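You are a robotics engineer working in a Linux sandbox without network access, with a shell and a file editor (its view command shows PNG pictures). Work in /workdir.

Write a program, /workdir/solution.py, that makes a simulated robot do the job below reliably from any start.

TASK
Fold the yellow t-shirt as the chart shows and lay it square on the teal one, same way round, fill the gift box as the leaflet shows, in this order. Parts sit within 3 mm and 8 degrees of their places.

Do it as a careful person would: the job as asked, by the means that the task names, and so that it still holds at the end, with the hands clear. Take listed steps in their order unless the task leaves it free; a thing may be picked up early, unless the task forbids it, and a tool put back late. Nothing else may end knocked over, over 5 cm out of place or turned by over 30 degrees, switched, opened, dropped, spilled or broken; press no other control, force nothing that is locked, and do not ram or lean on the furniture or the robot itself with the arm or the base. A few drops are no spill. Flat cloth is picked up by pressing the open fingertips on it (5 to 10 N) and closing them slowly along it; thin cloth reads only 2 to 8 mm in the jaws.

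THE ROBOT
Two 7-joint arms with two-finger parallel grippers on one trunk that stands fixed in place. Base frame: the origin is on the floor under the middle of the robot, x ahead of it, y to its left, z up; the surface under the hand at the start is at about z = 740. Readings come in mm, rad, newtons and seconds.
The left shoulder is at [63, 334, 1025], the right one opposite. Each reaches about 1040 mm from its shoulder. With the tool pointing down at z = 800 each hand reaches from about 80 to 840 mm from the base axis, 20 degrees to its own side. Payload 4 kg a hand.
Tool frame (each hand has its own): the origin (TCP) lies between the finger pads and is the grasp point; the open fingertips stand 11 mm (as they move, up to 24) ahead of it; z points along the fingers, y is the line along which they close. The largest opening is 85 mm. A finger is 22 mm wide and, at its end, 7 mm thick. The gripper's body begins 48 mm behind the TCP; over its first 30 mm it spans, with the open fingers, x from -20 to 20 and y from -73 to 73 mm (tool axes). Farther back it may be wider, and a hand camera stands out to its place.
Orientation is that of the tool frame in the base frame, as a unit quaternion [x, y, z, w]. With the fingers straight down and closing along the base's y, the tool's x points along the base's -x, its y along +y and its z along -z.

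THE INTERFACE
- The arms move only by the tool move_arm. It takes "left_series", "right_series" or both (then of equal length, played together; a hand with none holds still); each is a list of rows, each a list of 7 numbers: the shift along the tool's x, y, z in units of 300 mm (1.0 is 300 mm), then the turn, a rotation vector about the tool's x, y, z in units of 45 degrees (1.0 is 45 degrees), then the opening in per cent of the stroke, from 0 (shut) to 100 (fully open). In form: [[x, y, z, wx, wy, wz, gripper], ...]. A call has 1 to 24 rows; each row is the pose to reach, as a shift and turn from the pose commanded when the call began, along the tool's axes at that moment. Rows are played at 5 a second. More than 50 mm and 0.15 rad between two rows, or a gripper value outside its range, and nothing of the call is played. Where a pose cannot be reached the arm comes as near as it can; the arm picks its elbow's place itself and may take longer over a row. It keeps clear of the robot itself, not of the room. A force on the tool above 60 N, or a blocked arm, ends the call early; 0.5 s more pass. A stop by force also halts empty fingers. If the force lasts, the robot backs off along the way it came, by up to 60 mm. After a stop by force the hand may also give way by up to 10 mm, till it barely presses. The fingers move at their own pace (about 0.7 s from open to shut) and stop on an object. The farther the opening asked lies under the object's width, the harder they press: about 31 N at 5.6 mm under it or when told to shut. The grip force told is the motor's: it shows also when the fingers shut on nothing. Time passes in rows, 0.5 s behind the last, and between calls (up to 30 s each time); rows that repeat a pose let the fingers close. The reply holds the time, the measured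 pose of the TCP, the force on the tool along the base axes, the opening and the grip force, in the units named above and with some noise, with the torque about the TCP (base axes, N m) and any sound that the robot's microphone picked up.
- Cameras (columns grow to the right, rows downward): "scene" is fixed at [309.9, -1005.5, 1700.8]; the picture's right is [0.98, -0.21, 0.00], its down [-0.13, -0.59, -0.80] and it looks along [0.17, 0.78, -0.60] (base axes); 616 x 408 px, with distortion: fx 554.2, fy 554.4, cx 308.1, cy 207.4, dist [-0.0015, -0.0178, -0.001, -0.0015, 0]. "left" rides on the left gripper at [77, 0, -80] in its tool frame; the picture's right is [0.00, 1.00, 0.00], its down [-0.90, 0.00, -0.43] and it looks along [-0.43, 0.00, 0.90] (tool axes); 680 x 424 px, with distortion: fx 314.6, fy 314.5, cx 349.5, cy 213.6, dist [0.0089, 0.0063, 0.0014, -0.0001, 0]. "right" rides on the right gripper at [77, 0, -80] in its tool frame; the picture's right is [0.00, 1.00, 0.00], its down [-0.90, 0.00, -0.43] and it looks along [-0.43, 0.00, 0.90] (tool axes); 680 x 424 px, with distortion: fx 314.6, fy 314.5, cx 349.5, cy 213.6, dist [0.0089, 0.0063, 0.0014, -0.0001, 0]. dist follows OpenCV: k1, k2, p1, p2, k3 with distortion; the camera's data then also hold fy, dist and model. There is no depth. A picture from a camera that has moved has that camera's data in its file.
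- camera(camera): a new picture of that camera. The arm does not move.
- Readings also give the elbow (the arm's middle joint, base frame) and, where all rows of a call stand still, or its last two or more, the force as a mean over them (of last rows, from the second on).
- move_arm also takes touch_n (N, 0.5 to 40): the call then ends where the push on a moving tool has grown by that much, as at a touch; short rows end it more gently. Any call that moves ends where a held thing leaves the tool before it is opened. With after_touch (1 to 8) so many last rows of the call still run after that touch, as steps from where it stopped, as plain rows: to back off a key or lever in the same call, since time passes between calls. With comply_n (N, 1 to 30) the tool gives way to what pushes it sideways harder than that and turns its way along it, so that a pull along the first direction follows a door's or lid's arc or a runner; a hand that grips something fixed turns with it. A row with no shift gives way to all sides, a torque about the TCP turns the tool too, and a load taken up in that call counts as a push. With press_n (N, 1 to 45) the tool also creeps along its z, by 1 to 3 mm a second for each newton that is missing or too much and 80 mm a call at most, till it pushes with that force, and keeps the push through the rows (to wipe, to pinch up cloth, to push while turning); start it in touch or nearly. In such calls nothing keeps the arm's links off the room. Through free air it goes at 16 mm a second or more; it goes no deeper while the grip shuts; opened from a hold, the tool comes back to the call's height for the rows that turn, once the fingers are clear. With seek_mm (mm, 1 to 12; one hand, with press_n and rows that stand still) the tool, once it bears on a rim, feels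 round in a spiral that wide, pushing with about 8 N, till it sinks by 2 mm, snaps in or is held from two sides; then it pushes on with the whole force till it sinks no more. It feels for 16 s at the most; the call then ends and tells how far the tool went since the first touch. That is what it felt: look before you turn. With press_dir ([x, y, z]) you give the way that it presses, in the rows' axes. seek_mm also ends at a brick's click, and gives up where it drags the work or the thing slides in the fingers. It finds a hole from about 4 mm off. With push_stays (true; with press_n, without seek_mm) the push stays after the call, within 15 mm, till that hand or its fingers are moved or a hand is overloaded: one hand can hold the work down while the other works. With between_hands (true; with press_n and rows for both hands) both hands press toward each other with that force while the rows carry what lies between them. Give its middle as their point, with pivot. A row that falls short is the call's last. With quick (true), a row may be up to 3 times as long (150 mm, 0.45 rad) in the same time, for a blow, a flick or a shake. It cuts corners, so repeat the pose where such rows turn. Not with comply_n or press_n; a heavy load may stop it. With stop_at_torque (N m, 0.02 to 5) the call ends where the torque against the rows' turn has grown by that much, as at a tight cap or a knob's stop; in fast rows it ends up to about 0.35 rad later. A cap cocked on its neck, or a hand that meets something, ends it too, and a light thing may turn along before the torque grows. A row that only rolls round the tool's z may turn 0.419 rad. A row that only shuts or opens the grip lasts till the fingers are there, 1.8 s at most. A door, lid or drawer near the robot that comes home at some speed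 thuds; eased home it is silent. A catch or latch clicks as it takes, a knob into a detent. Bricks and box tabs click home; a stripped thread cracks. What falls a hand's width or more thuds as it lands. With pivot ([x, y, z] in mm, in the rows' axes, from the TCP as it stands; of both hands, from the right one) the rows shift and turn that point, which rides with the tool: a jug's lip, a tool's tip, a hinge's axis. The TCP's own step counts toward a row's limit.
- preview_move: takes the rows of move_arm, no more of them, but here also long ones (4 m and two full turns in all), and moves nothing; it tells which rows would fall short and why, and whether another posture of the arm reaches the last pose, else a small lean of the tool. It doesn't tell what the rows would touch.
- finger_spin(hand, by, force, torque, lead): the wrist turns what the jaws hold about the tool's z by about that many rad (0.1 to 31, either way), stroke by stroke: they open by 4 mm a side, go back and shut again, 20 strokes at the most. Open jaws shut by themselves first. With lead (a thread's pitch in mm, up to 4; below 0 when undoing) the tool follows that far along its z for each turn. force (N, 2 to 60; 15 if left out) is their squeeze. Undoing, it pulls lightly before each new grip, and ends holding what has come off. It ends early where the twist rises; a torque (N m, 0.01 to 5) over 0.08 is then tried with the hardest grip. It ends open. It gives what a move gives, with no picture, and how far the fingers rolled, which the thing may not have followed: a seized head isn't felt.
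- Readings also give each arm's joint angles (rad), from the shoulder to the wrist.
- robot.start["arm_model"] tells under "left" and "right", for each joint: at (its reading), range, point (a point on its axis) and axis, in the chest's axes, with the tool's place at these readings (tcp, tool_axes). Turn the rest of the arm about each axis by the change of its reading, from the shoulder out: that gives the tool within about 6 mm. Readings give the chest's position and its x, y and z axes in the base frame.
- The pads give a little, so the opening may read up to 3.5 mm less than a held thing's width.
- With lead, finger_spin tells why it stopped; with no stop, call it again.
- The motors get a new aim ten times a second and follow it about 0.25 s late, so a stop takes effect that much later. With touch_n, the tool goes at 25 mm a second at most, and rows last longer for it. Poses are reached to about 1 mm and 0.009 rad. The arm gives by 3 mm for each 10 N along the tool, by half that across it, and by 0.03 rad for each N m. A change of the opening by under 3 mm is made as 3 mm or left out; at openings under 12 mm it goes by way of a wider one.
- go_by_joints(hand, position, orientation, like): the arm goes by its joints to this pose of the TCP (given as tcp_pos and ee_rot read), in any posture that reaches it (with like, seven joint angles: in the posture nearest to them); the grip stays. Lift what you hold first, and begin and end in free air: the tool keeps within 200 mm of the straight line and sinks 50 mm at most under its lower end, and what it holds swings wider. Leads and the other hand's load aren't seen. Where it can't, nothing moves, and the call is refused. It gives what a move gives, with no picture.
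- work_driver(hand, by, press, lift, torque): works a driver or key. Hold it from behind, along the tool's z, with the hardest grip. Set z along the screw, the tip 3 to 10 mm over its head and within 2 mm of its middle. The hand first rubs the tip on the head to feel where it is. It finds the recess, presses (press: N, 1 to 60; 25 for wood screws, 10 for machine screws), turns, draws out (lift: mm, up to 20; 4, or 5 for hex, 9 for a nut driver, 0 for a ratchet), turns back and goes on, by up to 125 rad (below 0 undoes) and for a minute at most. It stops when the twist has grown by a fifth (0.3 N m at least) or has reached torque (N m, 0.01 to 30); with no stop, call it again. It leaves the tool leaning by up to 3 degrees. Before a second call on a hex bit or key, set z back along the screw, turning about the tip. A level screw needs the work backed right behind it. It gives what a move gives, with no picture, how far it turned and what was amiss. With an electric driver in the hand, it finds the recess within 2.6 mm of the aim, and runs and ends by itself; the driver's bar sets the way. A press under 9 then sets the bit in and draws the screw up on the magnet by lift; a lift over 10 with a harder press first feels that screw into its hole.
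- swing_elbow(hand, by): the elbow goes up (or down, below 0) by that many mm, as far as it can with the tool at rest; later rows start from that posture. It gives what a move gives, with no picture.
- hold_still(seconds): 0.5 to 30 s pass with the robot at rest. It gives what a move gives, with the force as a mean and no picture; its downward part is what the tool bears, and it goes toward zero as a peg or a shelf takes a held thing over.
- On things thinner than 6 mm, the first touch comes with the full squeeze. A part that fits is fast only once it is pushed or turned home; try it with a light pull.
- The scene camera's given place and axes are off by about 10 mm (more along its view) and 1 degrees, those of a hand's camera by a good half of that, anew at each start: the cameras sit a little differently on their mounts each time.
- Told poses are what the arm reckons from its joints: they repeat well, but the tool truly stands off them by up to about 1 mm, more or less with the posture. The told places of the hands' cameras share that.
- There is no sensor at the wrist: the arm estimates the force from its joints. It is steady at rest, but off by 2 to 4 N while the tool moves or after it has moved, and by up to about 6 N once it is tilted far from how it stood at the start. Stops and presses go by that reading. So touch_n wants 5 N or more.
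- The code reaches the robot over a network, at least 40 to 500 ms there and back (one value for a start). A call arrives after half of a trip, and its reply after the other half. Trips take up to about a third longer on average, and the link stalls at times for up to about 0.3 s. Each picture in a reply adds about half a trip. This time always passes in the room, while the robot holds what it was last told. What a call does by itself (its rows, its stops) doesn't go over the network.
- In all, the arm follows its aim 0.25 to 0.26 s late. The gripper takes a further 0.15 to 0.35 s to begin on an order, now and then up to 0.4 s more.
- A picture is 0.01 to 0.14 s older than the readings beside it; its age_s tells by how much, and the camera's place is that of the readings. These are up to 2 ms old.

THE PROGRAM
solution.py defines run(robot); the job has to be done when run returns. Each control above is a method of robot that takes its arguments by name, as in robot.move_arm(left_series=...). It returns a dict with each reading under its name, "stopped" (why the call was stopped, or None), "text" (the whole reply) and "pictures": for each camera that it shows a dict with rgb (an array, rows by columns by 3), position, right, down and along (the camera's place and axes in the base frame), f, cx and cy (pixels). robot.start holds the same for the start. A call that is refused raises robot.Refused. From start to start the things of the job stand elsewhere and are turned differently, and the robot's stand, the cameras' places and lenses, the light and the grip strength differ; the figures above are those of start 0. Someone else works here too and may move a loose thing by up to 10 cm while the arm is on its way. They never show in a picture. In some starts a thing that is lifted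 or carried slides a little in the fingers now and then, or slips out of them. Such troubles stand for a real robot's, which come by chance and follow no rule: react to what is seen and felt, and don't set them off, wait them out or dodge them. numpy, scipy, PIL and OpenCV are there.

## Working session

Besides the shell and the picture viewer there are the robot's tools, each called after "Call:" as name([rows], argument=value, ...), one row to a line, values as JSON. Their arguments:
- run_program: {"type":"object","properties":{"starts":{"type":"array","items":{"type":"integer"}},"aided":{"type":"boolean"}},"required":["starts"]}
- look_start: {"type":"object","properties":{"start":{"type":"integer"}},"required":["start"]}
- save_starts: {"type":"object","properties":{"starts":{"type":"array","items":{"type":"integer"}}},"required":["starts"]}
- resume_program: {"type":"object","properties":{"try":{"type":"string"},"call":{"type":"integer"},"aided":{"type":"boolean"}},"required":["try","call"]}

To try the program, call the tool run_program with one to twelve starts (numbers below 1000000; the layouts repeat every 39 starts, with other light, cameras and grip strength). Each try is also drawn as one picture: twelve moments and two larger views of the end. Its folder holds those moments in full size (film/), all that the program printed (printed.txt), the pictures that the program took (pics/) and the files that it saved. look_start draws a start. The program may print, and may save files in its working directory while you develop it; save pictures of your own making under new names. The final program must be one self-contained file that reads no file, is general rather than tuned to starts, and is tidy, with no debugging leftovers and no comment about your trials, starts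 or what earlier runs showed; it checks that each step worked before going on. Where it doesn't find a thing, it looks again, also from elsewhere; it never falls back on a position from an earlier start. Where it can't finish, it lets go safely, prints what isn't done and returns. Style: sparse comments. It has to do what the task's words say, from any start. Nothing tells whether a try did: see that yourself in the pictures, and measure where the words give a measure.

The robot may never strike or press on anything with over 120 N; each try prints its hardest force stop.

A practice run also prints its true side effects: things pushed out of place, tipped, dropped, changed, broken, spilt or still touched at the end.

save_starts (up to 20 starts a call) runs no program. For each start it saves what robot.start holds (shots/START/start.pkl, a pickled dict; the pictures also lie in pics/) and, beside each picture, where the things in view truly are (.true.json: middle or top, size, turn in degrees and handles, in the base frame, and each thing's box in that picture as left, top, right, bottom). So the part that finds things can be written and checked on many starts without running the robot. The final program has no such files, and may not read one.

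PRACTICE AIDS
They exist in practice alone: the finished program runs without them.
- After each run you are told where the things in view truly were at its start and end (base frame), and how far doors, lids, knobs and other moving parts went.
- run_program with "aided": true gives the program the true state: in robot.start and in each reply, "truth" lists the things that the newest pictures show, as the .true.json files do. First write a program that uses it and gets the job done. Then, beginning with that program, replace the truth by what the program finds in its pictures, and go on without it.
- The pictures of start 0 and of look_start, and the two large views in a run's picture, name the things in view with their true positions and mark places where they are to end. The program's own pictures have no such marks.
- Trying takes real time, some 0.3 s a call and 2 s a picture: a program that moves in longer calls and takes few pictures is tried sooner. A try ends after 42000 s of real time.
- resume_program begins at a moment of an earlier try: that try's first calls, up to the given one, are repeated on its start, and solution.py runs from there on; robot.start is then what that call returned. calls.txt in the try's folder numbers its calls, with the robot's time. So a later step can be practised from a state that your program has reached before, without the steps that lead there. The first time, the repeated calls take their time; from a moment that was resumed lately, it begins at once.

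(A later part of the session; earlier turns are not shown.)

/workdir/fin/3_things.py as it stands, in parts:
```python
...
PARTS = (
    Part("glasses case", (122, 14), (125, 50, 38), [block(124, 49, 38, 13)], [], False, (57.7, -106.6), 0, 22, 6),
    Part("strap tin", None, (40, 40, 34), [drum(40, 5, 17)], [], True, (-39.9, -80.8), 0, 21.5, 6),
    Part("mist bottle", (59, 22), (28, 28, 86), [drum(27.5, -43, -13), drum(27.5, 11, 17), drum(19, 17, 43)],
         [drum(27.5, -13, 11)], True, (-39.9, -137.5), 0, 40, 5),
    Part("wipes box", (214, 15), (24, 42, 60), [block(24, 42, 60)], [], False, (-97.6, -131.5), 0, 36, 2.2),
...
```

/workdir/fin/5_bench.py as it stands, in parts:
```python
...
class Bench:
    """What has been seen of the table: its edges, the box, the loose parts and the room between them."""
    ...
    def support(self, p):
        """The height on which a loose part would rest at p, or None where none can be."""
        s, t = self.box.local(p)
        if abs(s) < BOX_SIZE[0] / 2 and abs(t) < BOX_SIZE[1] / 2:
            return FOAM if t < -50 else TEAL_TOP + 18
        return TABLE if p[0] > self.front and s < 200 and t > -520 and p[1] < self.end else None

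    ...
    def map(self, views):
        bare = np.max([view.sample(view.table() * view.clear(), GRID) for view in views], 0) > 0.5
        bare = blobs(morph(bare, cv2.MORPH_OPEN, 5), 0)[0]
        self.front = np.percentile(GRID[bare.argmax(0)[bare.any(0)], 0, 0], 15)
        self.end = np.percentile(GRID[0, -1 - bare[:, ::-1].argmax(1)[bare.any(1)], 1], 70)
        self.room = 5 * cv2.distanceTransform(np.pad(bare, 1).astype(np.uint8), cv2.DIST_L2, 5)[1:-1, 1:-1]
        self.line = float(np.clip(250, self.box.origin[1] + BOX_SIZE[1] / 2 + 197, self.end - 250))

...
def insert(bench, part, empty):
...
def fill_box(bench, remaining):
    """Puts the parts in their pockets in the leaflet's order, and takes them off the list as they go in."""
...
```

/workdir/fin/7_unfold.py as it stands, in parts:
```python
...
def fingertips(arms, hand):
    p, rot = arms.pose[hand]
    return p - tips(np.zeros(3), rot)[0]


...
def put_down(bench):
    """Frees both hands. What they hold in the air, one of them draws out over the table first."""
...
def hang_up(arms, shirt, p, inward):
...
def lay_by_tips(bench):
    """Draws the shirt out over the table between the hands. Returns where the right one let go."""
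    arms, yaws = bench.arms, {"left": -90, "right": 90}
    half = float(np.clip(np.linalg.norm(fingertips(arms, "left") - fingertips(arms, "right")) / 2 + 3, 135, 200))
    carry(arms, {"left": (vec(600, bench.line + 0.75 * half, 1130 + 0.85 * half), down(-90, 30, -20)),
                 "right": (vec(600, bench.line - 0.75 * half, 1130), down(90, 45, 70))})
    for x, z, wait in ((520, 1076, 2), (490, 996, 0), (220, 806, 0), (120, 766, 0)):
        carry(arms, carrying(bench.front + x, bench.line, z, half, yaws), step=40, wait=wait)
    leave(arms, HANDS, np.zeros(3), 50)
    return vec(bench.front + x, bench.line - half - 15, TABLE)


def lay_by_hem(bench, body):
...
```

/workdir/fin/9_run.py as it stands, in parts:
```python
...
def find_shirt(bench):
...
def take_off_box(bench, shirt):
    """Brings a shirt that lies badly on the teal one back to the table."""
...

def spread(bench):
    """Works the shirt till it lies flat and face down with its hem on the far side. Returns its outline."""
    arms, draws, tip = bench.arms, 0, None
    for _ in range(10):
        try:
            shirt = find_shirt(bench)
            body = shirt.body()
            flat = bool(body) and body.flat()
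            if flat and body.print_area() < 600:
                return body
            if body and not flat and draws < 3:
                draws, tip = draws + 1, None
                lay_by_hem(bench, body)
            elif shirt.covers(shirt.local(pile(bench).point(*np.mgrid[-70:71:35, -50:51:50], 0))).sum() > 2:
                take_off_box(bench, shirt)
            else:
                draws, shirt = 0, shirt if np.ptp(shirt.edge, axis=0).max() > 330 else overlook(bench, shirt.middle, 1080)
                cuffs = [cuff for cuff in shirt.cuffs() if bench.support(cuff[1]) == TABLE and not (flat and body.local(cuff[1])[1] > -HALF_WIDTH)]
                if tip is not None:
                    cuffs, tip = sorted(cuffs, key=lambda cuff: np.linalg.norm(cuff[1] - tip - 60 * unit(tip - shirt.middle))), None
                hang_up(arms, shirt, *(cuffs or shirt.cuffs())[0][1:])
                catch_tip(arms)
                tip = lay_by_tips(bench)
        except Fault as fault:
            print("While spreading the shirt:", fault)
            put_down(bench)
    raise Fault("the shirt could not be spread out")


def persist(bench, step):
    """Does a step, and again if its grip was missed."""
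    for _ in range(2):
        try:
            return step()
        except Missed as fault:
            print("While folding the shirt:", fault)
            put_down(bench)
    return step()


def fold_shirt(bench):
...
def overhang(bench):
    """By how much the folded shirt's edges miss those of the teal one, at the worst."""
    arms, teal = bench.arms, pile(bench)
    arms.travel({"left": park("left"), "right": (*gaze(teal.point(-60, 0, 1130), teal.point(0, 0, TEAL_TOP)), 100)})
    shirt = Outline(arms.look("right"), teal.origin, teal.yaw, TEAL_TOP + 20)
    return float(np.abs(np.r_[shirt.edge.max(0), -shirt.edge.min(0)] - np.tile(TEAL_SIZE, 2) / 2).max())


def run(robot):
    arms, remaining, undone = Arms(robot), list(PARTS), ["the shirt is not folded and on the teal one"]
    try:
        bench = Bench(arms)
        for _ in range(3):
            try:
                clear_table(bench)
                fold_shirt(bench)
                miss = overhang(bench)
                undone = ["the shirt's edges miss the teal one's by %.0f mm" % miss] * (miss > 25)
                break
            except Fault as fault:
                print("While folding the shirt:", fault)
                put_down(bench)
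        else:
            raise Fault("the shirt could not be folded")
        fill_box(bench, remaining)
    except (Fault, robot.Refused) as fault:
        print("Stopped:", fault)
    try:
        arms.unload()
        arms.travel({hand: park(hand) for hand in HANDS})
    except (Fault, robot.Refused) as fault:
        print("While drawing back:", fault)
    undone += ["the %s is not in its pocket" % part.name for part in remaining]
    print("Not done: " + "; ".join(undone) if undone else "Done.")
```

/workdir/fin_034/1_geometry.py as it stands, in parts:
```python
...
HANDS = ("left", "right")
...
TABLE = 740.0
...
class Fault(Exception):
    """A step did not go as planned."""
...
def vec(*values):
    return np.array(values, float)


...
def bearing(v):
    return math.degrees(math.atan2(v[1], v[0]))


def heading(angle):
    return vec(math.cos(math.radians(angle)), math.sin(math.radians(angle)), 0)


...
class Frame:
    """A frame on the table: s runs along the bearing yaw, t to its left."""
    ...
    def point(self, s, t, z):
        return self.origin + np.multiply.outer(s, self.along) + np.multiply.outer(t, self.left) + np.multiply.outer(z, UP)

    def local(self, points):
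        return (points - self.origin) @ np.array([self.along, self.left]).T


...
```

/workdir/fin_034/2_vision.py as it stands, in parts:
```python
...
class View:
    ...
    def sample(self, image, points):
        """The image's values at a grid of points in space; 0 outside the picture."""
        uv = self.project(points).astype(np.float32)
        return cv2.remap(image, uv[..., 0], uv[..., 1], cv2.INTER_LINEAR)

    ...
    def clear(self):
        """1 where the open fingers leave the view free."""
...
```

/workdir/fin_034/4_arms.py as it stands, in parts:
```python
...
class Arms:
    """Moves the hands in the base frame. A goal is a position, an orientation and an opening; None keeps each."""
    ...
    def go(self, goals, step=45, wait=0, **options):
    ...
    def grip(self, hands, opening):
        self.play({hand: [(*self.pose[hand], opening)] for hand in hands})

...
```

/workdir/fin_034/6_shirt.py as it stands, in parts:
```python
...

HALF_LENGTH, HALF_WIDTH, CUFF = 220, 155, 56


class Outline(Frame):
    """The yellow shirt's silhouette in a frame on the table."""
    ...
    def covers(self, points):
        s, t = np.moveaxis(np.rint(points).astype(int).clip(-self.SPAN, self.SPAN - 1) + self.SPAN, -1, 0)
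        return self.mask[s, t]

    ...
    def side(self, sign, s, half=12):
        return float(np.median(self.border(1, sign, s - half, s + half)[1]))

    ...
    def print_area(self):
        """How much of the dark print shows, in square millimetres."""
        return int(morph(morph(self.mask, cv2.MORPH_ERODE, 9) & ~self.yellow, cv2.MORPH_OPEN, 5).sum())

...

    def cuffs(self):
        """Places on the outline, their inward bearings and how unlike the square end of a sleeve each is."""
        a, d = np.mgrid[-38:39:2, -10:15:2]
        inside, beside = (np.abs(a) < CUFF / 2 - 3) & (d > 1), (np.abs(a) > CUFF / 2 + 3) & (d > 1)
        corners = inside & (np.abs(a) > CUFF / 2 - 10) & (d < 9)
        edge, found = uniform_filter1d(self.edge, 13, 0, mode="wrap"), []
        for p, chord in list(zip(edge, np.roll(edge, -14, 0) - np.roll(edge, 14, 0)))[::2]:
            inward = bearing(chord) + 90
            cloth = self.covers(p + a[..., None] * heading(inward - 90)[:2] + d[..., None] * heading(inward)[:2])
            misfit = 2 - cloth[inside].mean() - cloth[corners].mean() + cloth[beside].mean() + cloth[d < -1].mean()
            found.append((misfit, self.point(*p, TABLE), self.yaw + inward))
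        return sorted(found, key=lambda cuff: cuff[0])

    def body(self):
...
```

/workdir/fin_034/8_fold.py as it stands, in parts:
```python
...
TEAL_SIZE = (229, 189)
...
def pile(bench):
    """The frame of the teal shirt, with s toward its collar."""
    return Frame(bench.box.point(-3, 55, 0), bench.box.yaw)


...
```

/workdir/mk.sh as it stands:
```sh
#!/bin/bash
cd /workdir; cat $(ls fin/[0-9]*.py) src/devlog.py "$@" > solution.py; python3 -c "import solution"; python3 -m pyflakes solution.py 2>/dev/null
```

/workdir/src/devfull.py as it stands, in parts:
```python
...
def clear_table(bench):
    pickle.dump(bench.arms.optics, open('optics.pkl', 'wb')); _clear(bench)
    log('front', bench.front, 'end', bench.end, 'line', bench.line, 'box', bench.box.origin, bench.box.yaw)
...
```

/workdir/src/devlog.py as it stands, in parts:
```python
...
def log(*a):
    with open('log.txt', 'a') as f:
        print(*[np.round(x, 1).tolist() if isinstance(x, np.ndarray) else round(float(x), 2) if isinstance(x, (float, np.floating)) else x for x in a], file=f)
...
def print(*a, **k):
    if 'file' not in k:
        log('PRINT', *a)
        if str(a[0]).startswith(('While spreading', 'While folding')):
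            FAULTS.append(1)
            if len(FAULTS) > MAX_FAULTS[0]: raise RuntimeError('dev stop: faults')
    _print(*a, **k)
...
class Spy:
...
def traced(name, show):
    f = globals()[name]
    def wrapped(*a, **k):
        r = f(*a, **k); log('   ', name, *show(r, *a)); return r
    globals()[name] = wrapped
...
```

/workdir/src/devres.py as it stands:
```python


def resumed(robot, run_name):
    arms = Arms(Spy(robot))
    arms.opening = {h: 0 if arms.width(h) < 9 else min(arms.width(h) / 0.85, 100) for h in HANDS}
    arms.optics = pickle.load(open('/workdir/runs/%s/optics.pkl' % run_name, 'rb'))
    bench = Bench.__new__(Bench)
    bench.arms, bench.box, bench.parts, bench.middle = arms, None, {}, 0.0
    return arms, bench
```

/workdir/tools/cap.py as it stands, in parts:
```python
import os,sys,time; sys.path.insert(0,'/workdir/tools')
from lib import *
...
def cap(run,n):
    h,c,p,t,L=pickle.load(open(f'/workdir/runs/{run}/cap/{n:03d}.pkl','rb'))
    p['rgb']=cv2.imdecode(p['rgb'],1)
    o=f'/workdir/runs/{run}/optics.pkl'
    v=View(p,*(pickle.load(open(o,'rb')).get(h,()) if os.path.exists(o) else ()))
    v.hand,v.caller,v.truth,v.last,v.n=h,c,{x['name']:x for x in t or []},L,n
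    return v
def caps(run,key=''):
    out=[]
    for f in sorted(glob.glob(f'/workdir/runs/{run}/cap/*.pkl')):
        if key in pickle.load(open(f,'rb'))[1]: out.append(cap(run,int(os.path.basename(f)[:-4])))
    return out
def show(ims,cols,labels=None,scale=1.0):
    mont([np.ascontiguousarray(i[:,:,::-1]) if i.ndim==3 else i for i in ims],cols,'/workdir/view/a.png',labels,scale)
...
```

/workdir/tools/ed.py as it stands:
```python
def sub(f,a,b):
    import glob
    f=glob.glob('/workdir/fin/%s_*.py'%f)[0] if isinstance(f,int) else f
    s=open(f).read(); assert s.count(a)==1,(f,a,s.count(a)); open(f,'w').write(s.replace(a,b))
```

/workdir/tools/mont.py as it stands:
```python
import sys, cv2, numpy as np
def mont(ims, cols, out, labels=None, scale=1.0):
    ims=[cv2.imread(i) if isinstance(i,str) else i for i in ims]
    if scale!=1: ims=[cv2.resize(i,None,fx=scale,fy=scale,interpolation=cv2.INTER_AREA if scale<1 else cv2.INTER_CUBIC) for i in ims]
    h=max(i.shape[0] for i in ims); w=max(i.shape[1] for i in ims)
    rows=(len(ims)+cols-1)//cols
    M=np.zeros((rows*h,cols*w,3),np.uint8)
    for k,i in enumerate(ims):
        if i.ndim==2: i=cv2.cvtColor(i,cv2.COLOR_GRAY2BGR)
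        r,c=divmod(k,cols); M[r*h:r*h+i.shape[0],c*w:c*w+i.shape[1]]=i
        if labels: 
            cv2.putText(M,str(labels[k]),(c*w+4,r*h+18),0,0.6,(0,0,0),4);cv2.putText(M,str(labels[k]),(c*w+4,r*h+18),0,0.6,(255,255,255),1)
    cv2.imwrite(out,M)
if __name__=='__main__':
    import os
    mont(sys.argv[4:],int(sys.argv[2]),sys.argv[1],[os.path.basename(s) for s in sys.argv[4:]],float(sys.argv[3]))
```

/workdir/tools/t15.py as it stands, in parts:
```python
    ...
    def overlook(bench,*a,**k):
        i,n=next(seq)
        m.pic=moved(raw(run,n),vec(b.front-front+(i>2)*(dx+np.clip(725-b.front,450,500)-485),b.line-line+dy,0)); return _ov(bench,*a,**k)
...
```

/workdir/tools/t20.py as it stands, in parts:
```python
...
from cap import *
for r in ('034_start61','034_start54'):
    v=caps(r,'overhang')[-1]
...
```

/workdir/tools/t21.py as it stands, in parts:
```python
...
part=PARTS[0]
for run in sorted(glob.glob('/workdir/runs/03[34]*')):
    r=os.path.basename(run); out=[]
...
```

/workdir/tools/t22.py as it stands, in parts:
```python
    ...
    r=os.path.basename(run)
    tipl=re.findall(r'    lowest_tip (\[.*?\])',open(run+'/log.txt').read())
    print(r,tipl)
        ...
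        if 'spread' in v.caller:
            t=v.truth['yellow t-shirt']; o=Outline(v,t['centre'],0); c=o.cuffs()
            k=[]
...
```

View /workdir/view/a.png

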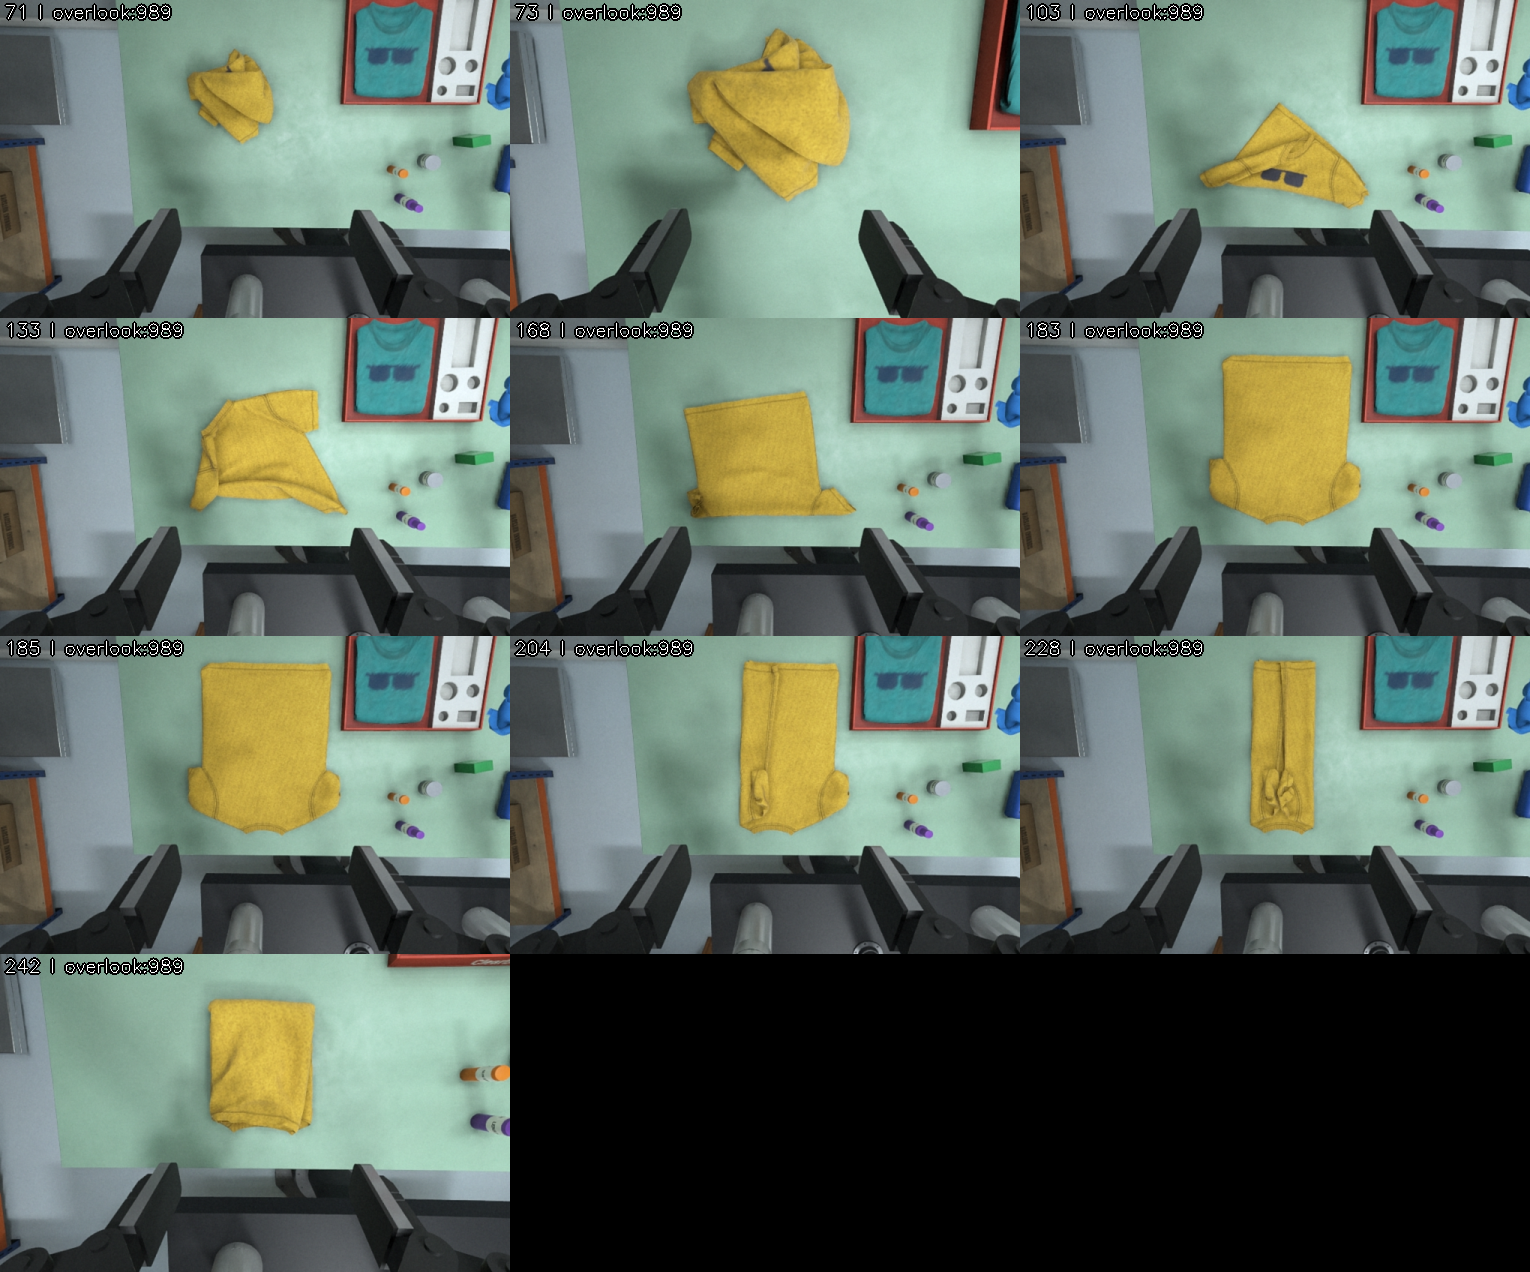

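```bash
cd /workdir && python3 - <<'E'
exec(open('/workdir/tools/ed.py').read())
sub(6,"HALF_LENGTH, HALF_WIDTH, CUFF = 220, 155, 56\n","HALF_LENGTH, HALF_WIDTH = 220, 155\nCUFFS = (56, 14), (94, 28)  # width and depth that show of a gathered sleeve and of a flat one\n")
sub(6,'''    def cuffs(self):
        """Places on the outline, their inward bearings and how unlike the square end of a sleeve each is."""
        a, d = np.mgrid[-38:39:2, -10:15:2]
        inside, beside = (np.abs(a) < CUFF / 2 - 3) & (d > 1), (np.abs(a) > CUFF / 2 + 3) & (d > 1)
        corners = inside & (np.abs(a) > CUFF / 2 - 10) & (d < 9)
''','''    def cuffs(self, width, depth):
        """For places on the outline: how unlike the square end of a sleeve each is, where it is and its inward bearing."""
        a, d = np.mgrid[-width / 2 - 10:width / 2 + 11:2, -10:depth + 1:2]
        inside, beside = (np.abs(a) < width / 2 - 3) & (d > 1), (np.abs(a) > width / 2 + 3) & (d > 1)
        corners = inside & (np.abs(a) > width / 2 - 10) & (d < 9)
''')
sub(6,"        return sorted(found, key=lambda cuff: cuff[0])\n","        return found\n")
E
cat > tools/t23.py <<'E'
import sys; a=sys.argv[1:]; sys.argv=sys.argv[:1]
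sys.path.insert(0,'/workdir/tools')
from cap import *
import re
ims=[]
items=[('033_start48',n) for n in (73,103,133,183)]+[('030_start29',75),('030_start29',61),('034_start61',54)]
for run in sorted(glob.glob('/workdir/runs/03[34]*'))[:9]:
    items.append((os.path.basename(run),int(re.findall(r'STEP lay_by_hem call (\d+)',open(run+'/log.txt').read())[0])))
for run in sorted(glob.glob('/workdir/runs/034*'))[:4]:
    items.append((os.path.basename(run),int(re.findall(r'STEP fold_side call (\d+)',open(run+'/log.txt').read())[0])))
for r,n in items:
    v=cap(r,n); t=v.truth['yellow t-shirt']; o=Outline(v,t['centre'],0)
    im=v.sample(v.rgb,o.grid).copy()
    print(r,n,[round(min(x[0] for x in o.cuffs(w,28)),2) for w in (82,86,90,94,98,102)])
    for sz,col in zip(CUFFS,((0,0,255),(255,0,0))):
        k=[]
        for x in sorted(o.cuffs(*sz),key=lambda x:x[0]):
            if all(np.linalg.norm(x[1]-y[1])>45 for y in k): k.append(x)
        for x in k[:2]:
            s,tt=o.local(x[1])+400; d=heading(x[2])*25
            cv2.arrowedLine(im,(int(tt),int(s)),(int(tt+d[1]),int(s+d[0])),col,2); cv2.putText(im,'%.2f'%x[0],(int(tt)-20,int(s)+(-12 if col[0] else 30)),0,0.8,col,2)
    ims.append(im[200:620,100:700])
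show(ims,4,None,0.6)
E
rm -f view/a.png; python3 tools/t23.py | sed 's/np.float64//g'
```

```text
033_start48 73 [(0.68), (0.73), (0.79), (0.75), (0.79), (0.79)]
033_start48 103 [(0.46), (0.5), (0.5), (0.5), (0.5), (0.49)]
033_start48 133 [(0.46), (0.44), (0.21), (0.07), (0.05), (0.18)]
033_start48 183 [(0.54), (0.53), (0.5), (0.44), (0.39), (0.34)]
030_start29 75 [(0.62), (0.62), (0.6), (0.58), (0.55), (0.55)]
030_start29 61 [(0.71), (0.75), (0.78), (0.78), (0.78), (0.84)]
034_start61 54 [(0.71), (0.74), (0.77), (0.76), (0.73), (0.81)]
033_start29 464 [(0.5), (0.49), (0.28), (0.12), (0.07), (0.17)]
033_start41 82 [(0.46), (0.5), (0.44), (0.25), (0.12), (0.07)]
033_start46 84 [(0.48), (0.48), (0.5), (0.5), (0.5), (0.5)]
033_start48 168 [(0.21), (0.24), (0.2), (0.21), (0.34), (0.51)]
033_start62 84 [(0.46), (0.39), (0.25), (0.19), (0.19), (0.39)]
033_start74 82 [(0.5), (0.5), (0.47), (0.28), (0.12), (0.06)]
034_start44 83 [(0.48), (0.29), (0.2), (0.18), (0.25), (0.38)]
034_start54 85 [(0.44), (0.42), (0.47), (0.3), (0.19), (0.13)]
034_start61 84 [(0.38), (0.41), (0.41), (0.46), (0.46), (0.46)]
034_start44 101 [(0.69), (0.69), (0.63), (0.6), (0.61), (0.62)]
034_start54 103 [(0.52), (0.51), (0.57), (0.56), (0.54), (0.52)]
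034_start61 101 [(0.5), (0.5), (0.5), (0.5), (0.5), (0.5)]
034_start63 100 [(0.51), (0.52), (0.33), (0.12), (0.03), (0.07)]
```

View /workdir/view/a.png

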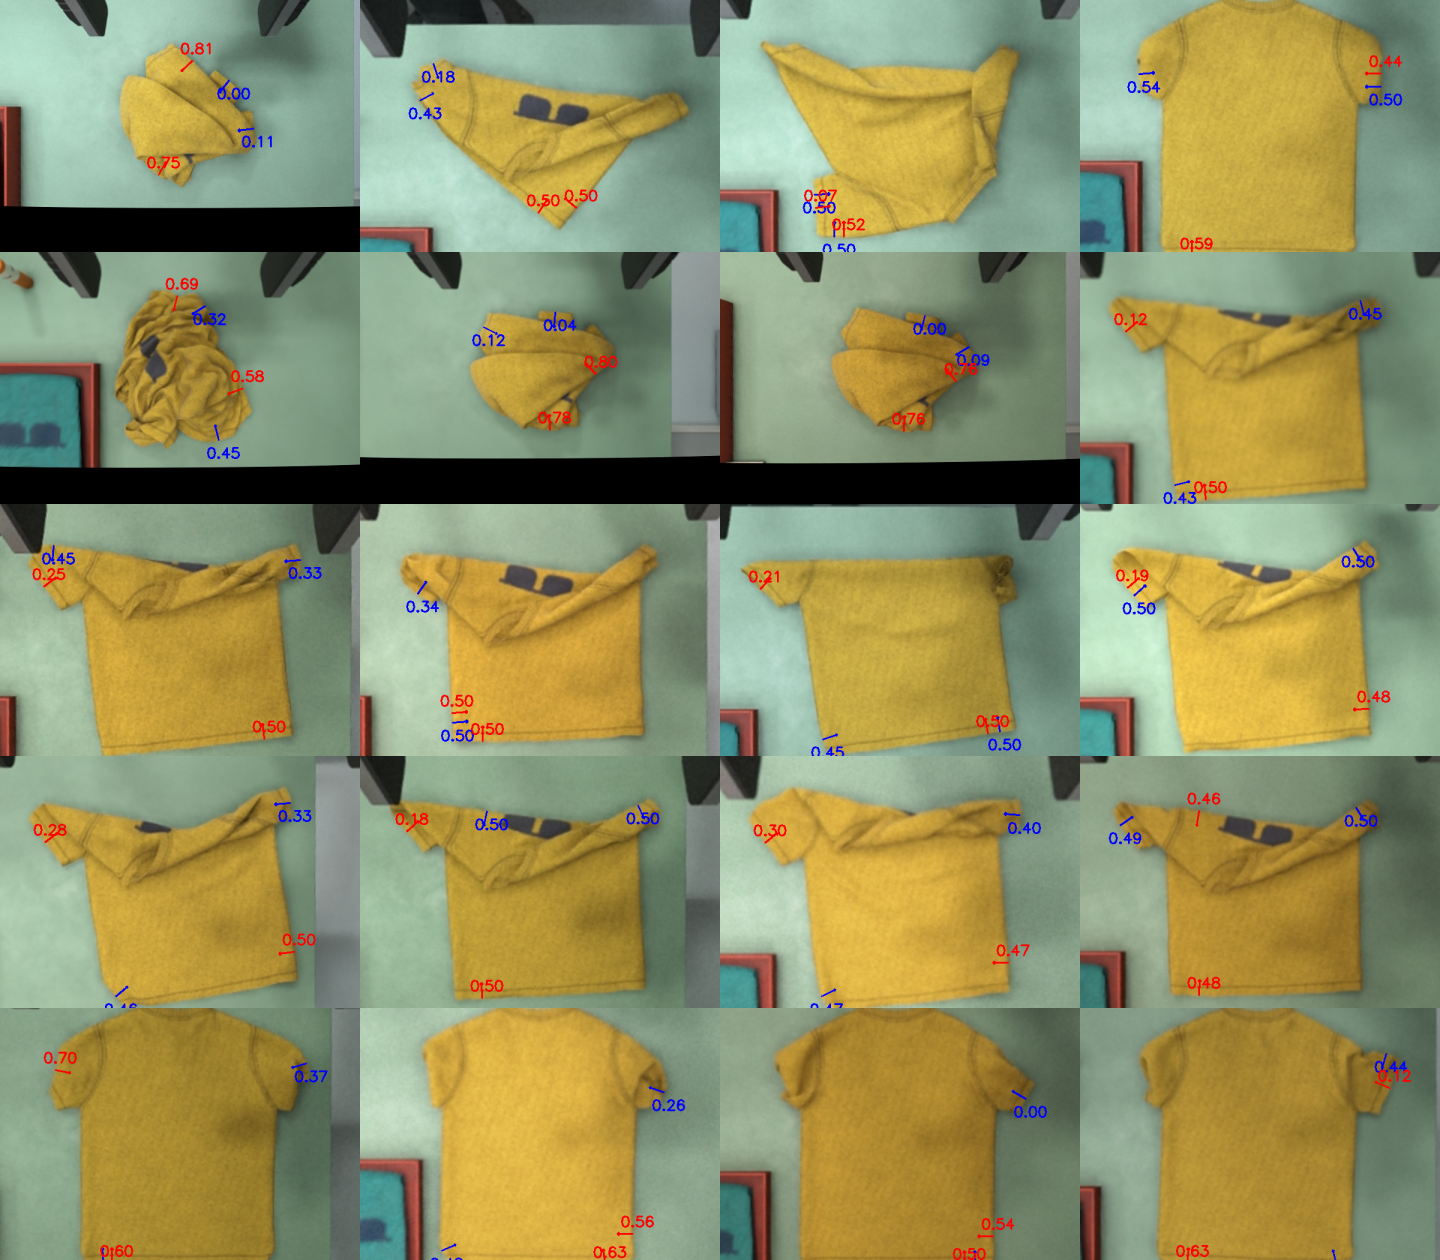

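```bash
cd /workdir && python3 - <<'E'
exec(open('/workdir/tools/ed.py').read())
sub(6,"CUFFS = (56, 14), (94, 28)","CUFFS = (56, 14), (97, 28)")
s=open('/workdir/fin/9_run.py').read()
a=s.index("def spread(bench):"); b=s.index("def persist(")
s=s[:a]+'''def next_hold(bench, shirt, toward, any_sleeve):
    """A place on the outline and its inward bearing: a flat sleeve, else the tip toward a point, else the likeliest cuff."""
    gathered, flat = ([cuff for cuff in shirt.cuffs(*size) if bench.support(cuff[1]) == TABLE] for size in CUFFS)
    if not gathered:
        raise Fault("the shirt does not lie on the table")
    sleeves = [cuff for cuff in flat if any_sleeve and cuff[0] < 0.3]
    return min(sleeves or gathered, key=lambda cuff: cuff[0] if sleeves or toward is None else np.linalg.norm(cuff[1] - toward))[1:]


def spread(bench):
    """Works the shirt till it lies flat and face down with its hem on the far side. Returns its outline."""
    arms, draws, tip = bench.arms, 0, None
    for _ in range(12):
        try:
            shirt, toward, tip = find_shirt(bench), tip, None
            body = shirt.body()
            flat = bool(body) and body.flat()
            if flat and body.print_area() < 600:
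                return body
            if body and not flat and draws < 3:
                draws += 1
                lay_by_hem(bench, body)
            elif shirt.covers(shirt.local(pile(bench).point(*np.mgrid[-70:71:35, -50:51:50], 0))).sum() > 2:
                take_off_box(bench, shirt)
            else:
                draws, shirt = 0, shirt if np.ptp(shirt.edge, axis=0).max() > 330 else overlook(bench, shirt.middle, 1080)
                hang_up(arms, shirt, *next_hold(bench, shirt, body.point(-60, -300, TABLE) if flat else toward, not flat))
                catch_tip(arms)
                tip = lay_by_tips(bench)
        except Fault as fault:
            print("While spreading the shirt:", fault)
            put_down(bench)
    raise Fault("the shirt could not be spread out")


'''+s[b:]
open('/workdir/fin/9_run.py','w').write(s)
sub(7,"return vec(bench.front + x, bench.line - half - 15, TABLE)","return vec(bench.front + x - 30, bench.line - half - 70, TABLE)")
sub(7,"Returns where the right one let go.","Returns a point beyond the right one's tip.")
E
python3 tools/t15.py
cat > src/d38.py <<'E'
MAX_FAULTS[0] = 5; MAX_TIME[0] = 3600
def _near(p): return np.linalg.norm(corners()[0][:, :2] - p[:2], axis=1).astype(int)
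traced('next_hold', lambda r, *a: (r[0], r[1], _near(r[0])))
_catch = catch_tip; DROPS = [1]
def catch_tip(arms):
    if DROPS:
        DROPS.pop(); arms.grip(['left'], 30); raise Fault('dev drop')
    _catch(arms); log('   caught', np.linalg.norm(corners()[0] - fingertips(arms, 'right'), axis=1).astype(int))
def run(robot):
    bench = Bench(Arms(Spy(robot))); clear_table(bench); spread(bench); print('spread')
E
./mk.sh src/devfull.py src/d38.py
```

```text
670 -380 0 0 l-61/0 r58/0 | l0/0 r44/44 | l0/12 r0/0 | l89/24 r29/12 | l89/14 r89/14
670 -380 15 15 l-57/0 r62/0 | l0/24 r29/48 | l0/12 r0/0 | l89/24 r29/12 | l89/14 r89/14
670 -30 0 0 l-61/0 r58/4 | l0/24 r59/52 | l0/0 r0/12 | l104/12 r29/36 | l89/14 r89/14
670 -30 15 15 l-57/0 r62/16 | l0/12 r59/56 | l0/12 r0/24 | l104/12 r29/40 | l89/14 r89/14
720 -30 0 0 l-61/0 r58/12 | l0/12 r59/56 | l0/0 r0/28 | l104/12 r29/40 | l89/14 r89/14
720 -30 15 15 l-57/0 r62/24 | l0/12 r59/56 | l0/12 r0/28 | l104/12 r29/44 | l89/20 r89/20
770 -280 0 0 l-61/0 r58/4 | l0/28 r44/44 | l0/12 r0/12 | l104/12 r29/28 | l89/14 r89/14
770 -280 15 15 l-57/0 r62/16 | l0/20 r44/44 | l0/12 r0/24 | l104/12 r29/28 | l89/14 r89/14
770 -80 0 0 l-61/0 r58/16 | l0/24 r59/44 | l0/4 r0/16 | l104/12 r29/36 | l89/14 r89/14
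770 -80 15 15 l-57/0 r62/24 | l0/16 r59/48 | l0/8 r0/28 | l104/16 r29/40 | l89/14 r89/14
```

Call:
run_program(starts=[44,54], aided=true)

```text
start 44: the program ran to its end; ended at 472 s after 270 calls; force stops 0; side effects: none; picture: runs/038_start44/film.png
truly, at the start (base frame, mm): yellow t-shirt middle [790.0, 206.0, 761.0], its own corners (two of the hem, then the upper outer ends) [[755.0, 217.0, 750.0], [783.0, 213.0, 741.0], [791.0, 150.0, 741.0], [743.0, 292.0, 741.0]], the middle of its top edge [842.0, 235.0, 743.0], 22% lying open; small glasses case middle [537.0, -241.0, 759.0], turned 75.0 degrees; strap tin middle [562.0, -63.0, 757.0], turned -29.0 degrees; lens mist bottle middle [569.0, -376.0, 783.0], turned -76.0 degrees; sun stick middle [598.0, -150.0, 771.0], turned 143.0 degrees; wipes box middle [636.0, 7.0, 770.0], turned -13.0 degrees; gift box middle [770.0, -280.0, 754.0], turned -90.0 degrees; blue cloth middle [716.0, -542.0, 762.0], its own corners [[729.0, -595.0, 740.0], [828.0, -547.0, 740.0], [771.0, -596.0, 771.0], [680.0, -475.0, 740.0]], 20% lying open; folded teal t-shirt middle [767.0, -225.0, 754.0], turned -90.0 degrees
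truly, at the end (base frame, mm): yellow t-shirt middle [547.0, 187.0, 745.0], its own corners (two of the hem, then the upper outer ends) [[762.0, 346.0, 742.0], [757.0, 33.0, 742.0], [481.0, -3.0, 741.0], [462.0, 342.0, 741.0]], the middle of its top edge [349.0, 180.0, 742.0], 93% lying open; small glasses case middle [537.0, -241.0, 759.0], turned 75.0 degrees; strap tin middle [497.0, -445.0, 757.0], turned -42.0 degrees; lens mist bottle middle [569.0, -376.0, 783.0], turned -76.0 degrees; sun stick middle [598.0, -150.0, 771.0], turned 143.0 degrees; wipes box middle [420.0, -601.0, 770.0], turned -127.0 degrees; folded teal t-shirt middle [767.0, -225.0, 754.0], turned -90.0 degrees; gift box middle [770.0, -280.0, 754.0], turned -90.0 degrees
While spreading the shirt: dev drop
spread

start 54: the program ran to its end; ended at 519 s after 279 calls; force stops 0; side effects: none; picture: runs/038_start54/film.png
truly, at the start (base frame, mm): yellow t-shirt middle [596.0, 487.0, 761.0], its own corners (two of the hem, then the upper outer ends) [[562.0, 500.0, 750.0], [589.0, 494.0, 741.0], [591.0, 431.0, 741.0], [556.0, 576.0, 741.0]], the middle of its top edge [650.0, 512.0, 743.0], 23% lying open; small glasses case middle [424.0, 112.0, 759.0], turned 122.0 degrees; strap tin middle [324.0, -43.0, 757.0], turned 92.0 degrees; lens mist bottle middle [471.0, -179.0, 783.0], turned -168.0 degrees; sun stick middle [480.0, -92.0, 771.0], turned -97.0 degrees; wipes box middle [490.0, 307.0, 770.0], turned 41.0 degrees; gift box middle [670.0, -30.0, 754.0], turned -90.0 degrees; folded teal t-shirt middle [667.0, 25.0, 754.0], turned -90.0 degrees; blue cloth middle [616.0, -292.0, 762.0], its own corners [[629.0, -345.0, 740.0], [728.0, -297.0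, 740.0], [671.0, -346.0, 771.0], [580.0, -225.0, 740.0]], 20% lying open; gift box leaflet middle [901.0, -20.0, 873.0], turned -90.0 degrees
truly, at the end (base frame, mm): yellow t-shirt middle [485.0, 336.0, 745.0], its own corners (two of the hem, then the upper outer ends) [[704.0, 488.0, 745.0], [701.0, 171.0, 744.0], [410.0, 157.0, 741.0], [405.0, 490.0, 741.0]], the middle of its top edge [286.0, 345.0, 742.0], 93% lying open; small glasses case middle [332.0, -184.0, 759.0], turned 119.0 degrees; strap tin middle [324.0, -43.0, 757.0], turned 92.0 degrees; lens mist bottle middle [471.0, -179.0, 783.0], turned -168.0 degrees; sun stick middle [480.0, -92.0, 771.0], turned -97.0 degrees; wipes box middle [421.0, -25.0, 770.0], turned 88.0 degrees; gift box middle [670.0, -30.0, 754.0], turned -90.0 degrees; folded teal t-shirt middle [667.0, 25.0, 754.0], turned -90.0 degrees; blue cloth middle [616.0, -292.0, 762.0], its own corners [[629.0, -345.0, 740.0], [728.0, -297.0, 740.0], [671.0, -346.0, 771.0], [580.0, -225.0, 740.0]], 20% lying open
While spreading the shirt: dev drop
spread
```

```bash
cd /workdir; for r in 038_start44 038_start54; do echo $r; grep -E 'PRINT|!!|^STEP|next_hold|caught|  lowest_tip' runs/$r/log.txt | cut -c1-200; tail -1 runs/$r/log.txt; grep -o ' r[0-9]* ' runs/$r/log.txt | tail -1; done
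cat > tools/ov.py <<'E'
import sys; a=sys.argv[1:]; sys.argv=sys.argv[:1]
sys.path.insert(0,'/workdir/tools')
from cap import *
vs=[(r,v) for r in a for v in caps(r,'find_shirt')]
show([v.rgb[20:340,120:560] for r,v in vs],5,['%s %d'%(r[-2:],v.n) for r,v in vs],0.7)
E
rm -f view/a.png; python3 tools/ov.py 038_start44 038_start54
```

```text
038_start44
    next_hold [724.2, 284.4, 740.0] -37.45 [74, 92, 150, 20, 127]
PRINT While spreading the shirt: dev drop
    next_hold [714.4, 338.9, 740.0] 195.65 [137, 95, 214, 185, 174]
    lowest_tip [555.2, 258.6, 1086.7] [[625, 334, 1382], [538, 353, 1141]]
   caught [336, 315, 98, 105, 10]
    next_hold [413.0, -23.9, 740.0] 68.12 [423, 418, 178, 274, 21]
    lowest_tip [570.3, 310.5, 1040.5] [[615, 309, 1081], [636, 317, 1312]]
   caught [45, 69, 289, 243, 493]
    next_hold [399.1, -41.8, 740.0] 70.44 [59, 93, 305, 338, 456]
    lowest_tip [558.5, 287.7, 1057.4] [[507, 341, 1303], [612, 320, 1074]]
   caught [430, 262, 41, 141, 72]
    next_hold [626.0, 259.2, 740.0] 246.8 [247, 98, 303, 52, 264]
    lowest_tip [562.2, 281.7, 1090.5] [[560, 279, 1085], [606, 365, 1082]]
   caught [176, 8, 69, 461, 205]
    next_hold [654.0, 72.0, 740.0] 89.53 [107, 259, 57, 392, 266]
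    lowest_tip [552.1, 258.0, 1073.8] [[657, 316, 1240], [618, 310, 1535]]
   caught [9, 204, 475, 19, 235]
    next_hold [389.4, -35.0, 740.0] 75.96 [22, 314, 485, 21, 262]
    lowest_tip [504.3, 250.1, 1042.4] [[616, 351, 1025], [513, 245, 1044]]
   caught [151, 133, 27, 498, 256]
STEP lay_by_hem call 254
PRINT spread
PRINT spread
 r2017 
038_start54
    next_hold [535.5, 571.8, 740.0] -43.39 [76, 94, 151, 20, 129]
PRINT While spreading the shirt: dev drop
    next_hold [569.6, 181.6, 740.0] 43.24 [285, 217, 165, 31, 72]
    lowest_tip [523.5, 334.5, 1128.8] [[522, 349, 1121], [662, 285, 1176]]
   caught [178, 7, 169, 445, 292]
    next_hold [528.0, 231.8, 740.0] 104.77 [131, 249, 52, 366, 213]
    lowest_tip [512.8, 258.8, 1085.8] [[656, 304, 1239], [613, 309, 1540]]
   caught [109, 216, 473, 15, 242]
STEP lay_by_hem call 136
STEP lay_by_hem call 152
    next_hold [417.0, 152.7, 740.0] 101.49 [289, 435, 359, 12, 216]
    lowest_tip [565.5, 271.8, 1111.9] [[566, 268, 1105], [544, 329, 1120]]
   caught [171, 32, 32, 402, 246]
    next_hold [528.0, 254.3, 740.0] 105.36 [82, 245, 54, 341, 269]
    lowest_tip [631.1, 266.4, 1075.7] [[629, 246, 1237], [617, 298, 1538]]
   caught [47, 179, 471, 118, 225]
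    next_hold [545.0, 216.0, 740.0] 95.8 [276, 116, 366, 54, 261]
    lowest_tip [580.3, 275.2, 1082.7] [[609, 304, 1072], [566, 285, 1077]]
   caught [180, 25, 7, 459, 219]
STEP lay_by_hem call 262
PRINT spread
PRINT spread
 r2615 
```

View /workdir/view/a.png

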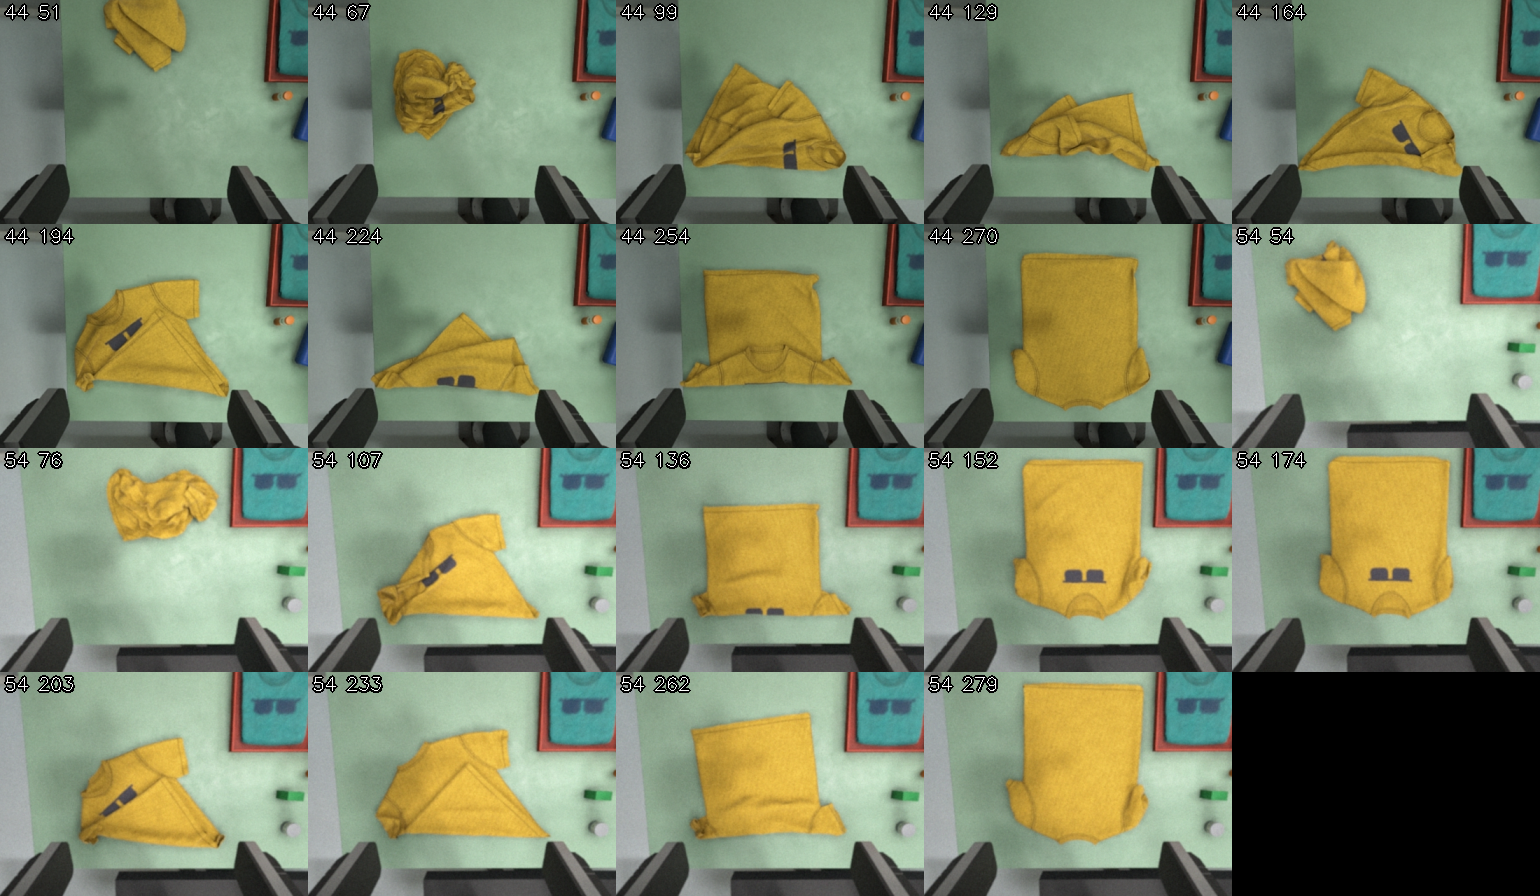

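```bash
cd /workdir && python3 - <<'E'
exec(open('/workdir/tools/ed.py').read())
sub(9,'''    sleeves = [cuff for cuff in flat if any_sleeve and cuff[0] < 0.3]
    return min(sleeves or gathered, key=lambda cuff: cuff[0] if sleeves or toward is None else np.linalg.norm(cuff[1] - toward))[1:]
''','''    misfit, middle, inward = min(flat, key=lambda cuff: cuff[0])
    if any_sleeve and misfit < 0.3:
        return min((middle + 25 * heading(inward + turn) for turn in (90, -90)), key=lambda p: np.linalg.norm(p - shirt.middle)), inward
    return min(gathered, key=lambda cuff: cuff[0] if toward is None else np.linalg.norm(cuff[1] - toward))[1:]
''')
sub(9,'''    """By how much the folded shirt's edges miss those of the teal one, at the worst."""''','''    """By how much the folded shirt's edges or size miss those of the teal one, at the worst."""''')
sub(9,'''    return float(np.abs(np.r_[shirt.edge.max(0), -shirt.edge.min(0)] - np.tile(TEAL_SIZE, 2) / 2).max())
''','''    edges = np.array([shirt.edge.max(0), -shirt.edge.min(0)]) - np.divide(TEAL_SIZE, 2)
    return float(max(np.abs(edges).max(), np.abs(edges.sum(0)).max()))
''')
s=open('/workdir/fin/9_run.py').read()
a=s.index("def run(robot):"); b=s.index("        fill_box(bench, remaining)")
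s=s[:a]+'''def pack_shirt(bench):
    for _ in range(3):
        try:
            clear_table(bench)
            fold_shirt(bench)
            if overhang(bench) > 25:
                raise Fault("the shirt does not lie square on the teal one")
            return
        except Fault as fault:
            print("While folding the shirt:", fault)
            put_down(bench)
    raise Fault("the shirt could not be folded")


def run(robot):
    arms, remaining, undone = Arms(robot), list(PARTS), ["the shirt is not folded neatly on the teal one"]
    try:
        bench = Bench(arms)
        pack_shirt(bench)
        undone.clear()
'''+s[b:]
open('/workdir/fin/9_run.py','w').write(s)
E
cat >> src/devres.py <<'E'
def restore(bench, run_name):
    import re
    m = re.findall(r'front (\S+) end (\S+) line (\S+) box \[(\S+), (\S+), 0.0\] (\S+)', open('/workdir/runs/%s/log.txt' % run_name).read())[0]
    bench.front, bench.end, bench.line, x, y, yaw = map(float, m); bench.box = Frame((x, y), yaw); bench.middle = y + 50
E
cat > src/d39.py <<'E'
MAX_FAULTS[0] = 4; MAX_TIME[0] = 6000
def hang_up(*a): raise RuntimeError('dev stop: ready to hang')
def run(robot):
    arms, bench = resumed(robot, '034_start54'); restore(bench, '034_start54')
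    arms.grip(HANDS, 20); put_down(bench); clear_table(bench); spread(bench)
E
./mk.sh src/devfull.py src/devres.py src/d39.py; sed -n 164,168p runs/034_start54/calls.txt
```

```text
164 279.4 s move_arm
165 281.3 s move_arm
166 283.9 s move_arm
167 285.9 s move_arm
168 286.0 s camera
```

Call:
resume_program(try="034_start54", call=166, aided=true)

```text
start 54: the program crashed; ended at 336 s after 31 calls; force stops 0; side effects: none; picture: runs/039_start54/film.png
truly, at the start (base frame, mm): yellow t-shirt middle [596.0, 487.0, 761.0], its own corners (two of the hem, then the upper outer ends) [[562.0, 500.0, 750.0], [589.0, 494.0, 741.0], [591.0, 431.0, 741.0], [556.0, 576.0, 741.0]], the middle of its top edge [650.0, 512.0, 743.0], 23% lying open; small glasses case middle [424.0, 112.0, 759.0], turned 122.0 degrees; strap tin middle [324.0, -43.0, 757.0], turned 92.0 degrees; lens mist bottle middle [471.0, -179.0, 783.0], turned -168.0 degrees; sun stick middle [480.0, -92.0, 771.0], turned -97.0 degrees; wipes box middle [490.0, 307.0, 770.0], turned 41.0 degrees; gift box middle [670.0, -30.0, 754.0], turned -90.0 degrees; folded teal t-shirt middle [667.0, 25.0, 754.0], turned -90.0 degrees; blue cloth middle [616.0, -292.0, 762.0], its own corners [[629.0, -345.0, 740.0], [728.0, -297.0, 740.0], [671.0, -346.0, 771.0], [580.0, -225.0, 740.0]], 20% lying open; gift box leaflet middle [901.0, -20.0, 873.0], turned -90.0 degrees
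truly, at the end (base frame, mm): yellow t-shirt middle [379.0, 275.0, 771.0], its own corners (two of the hem, then the upper outer ends) [[382.0, 198.0, 742.0], [417.0, 211.0, 742.0], [382.0, 280.0, 771.0], [448.0, 251.0, 743.0]], the middle of its top edge [426.0, 351.0, 743.0], 17% lying open; small glasses case middle [331.0, -184.0, 759.0], turned 118.0 degrees; strap tin middle [324.0, -43.0, 757.0], turned 92.0 degrees; lens mist bottle middle [471.0, -179.0, 783.0], turned -168.0 degrees; sun stick middle [480.0, -92.0, 771.0], turned -97.0 degrees; wipes box middle [420.0, -25.0, 770.0], turned 88.0 degrees; blue cloth middle [616.0, -292.0, 762.0], its own corners [[629.0, -345.0, 740.0], [728.0, -297.0, 740.0], [671.0, -346.0, 771.0], [580.0, -225.0, 740.0]], 20% lying open; gift box middle [670.0, -30.0, 754.0], turned -90.0 degrees; folded teal t-shirt middle [667.0, 25.0, 754.0], turned -90.0 degrees
Traceback (most recent call last):
  File "solution.py", line 1651, in run
    arms.grip(HANDS, 20); put_down(bench); clear_table(bench); spread(bench)
                                                               ~~~~~~^^^^^^^
  File "solution.py", line 1444, in spread
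    hang_up(arms, shirt, *next_hold(bench, shirt, body.point(-60, -300, TABLE) if flat else toward, not flat))
    ~~~~~~~^^^^^^^^^^^^^^^^^^^^^^^^^^^^^^^^^^^^^^^^^^^^^^^^^^^^^^^^^^^^^^^^^^^^^^^^^^^^^^^^^^^^^^^^^^^^^^^^^^^
  File "solution.py", line 1648, in hang_up
    def hang_up(*a): raise RuntimeError('dev stop: ready to hang')
                     ^^^^^^^^^^^^^^^^^^^^^^^^^^^^^^^^^^^^^^^^^^^^^
RuntimeError: dev stop: ready to hang
```

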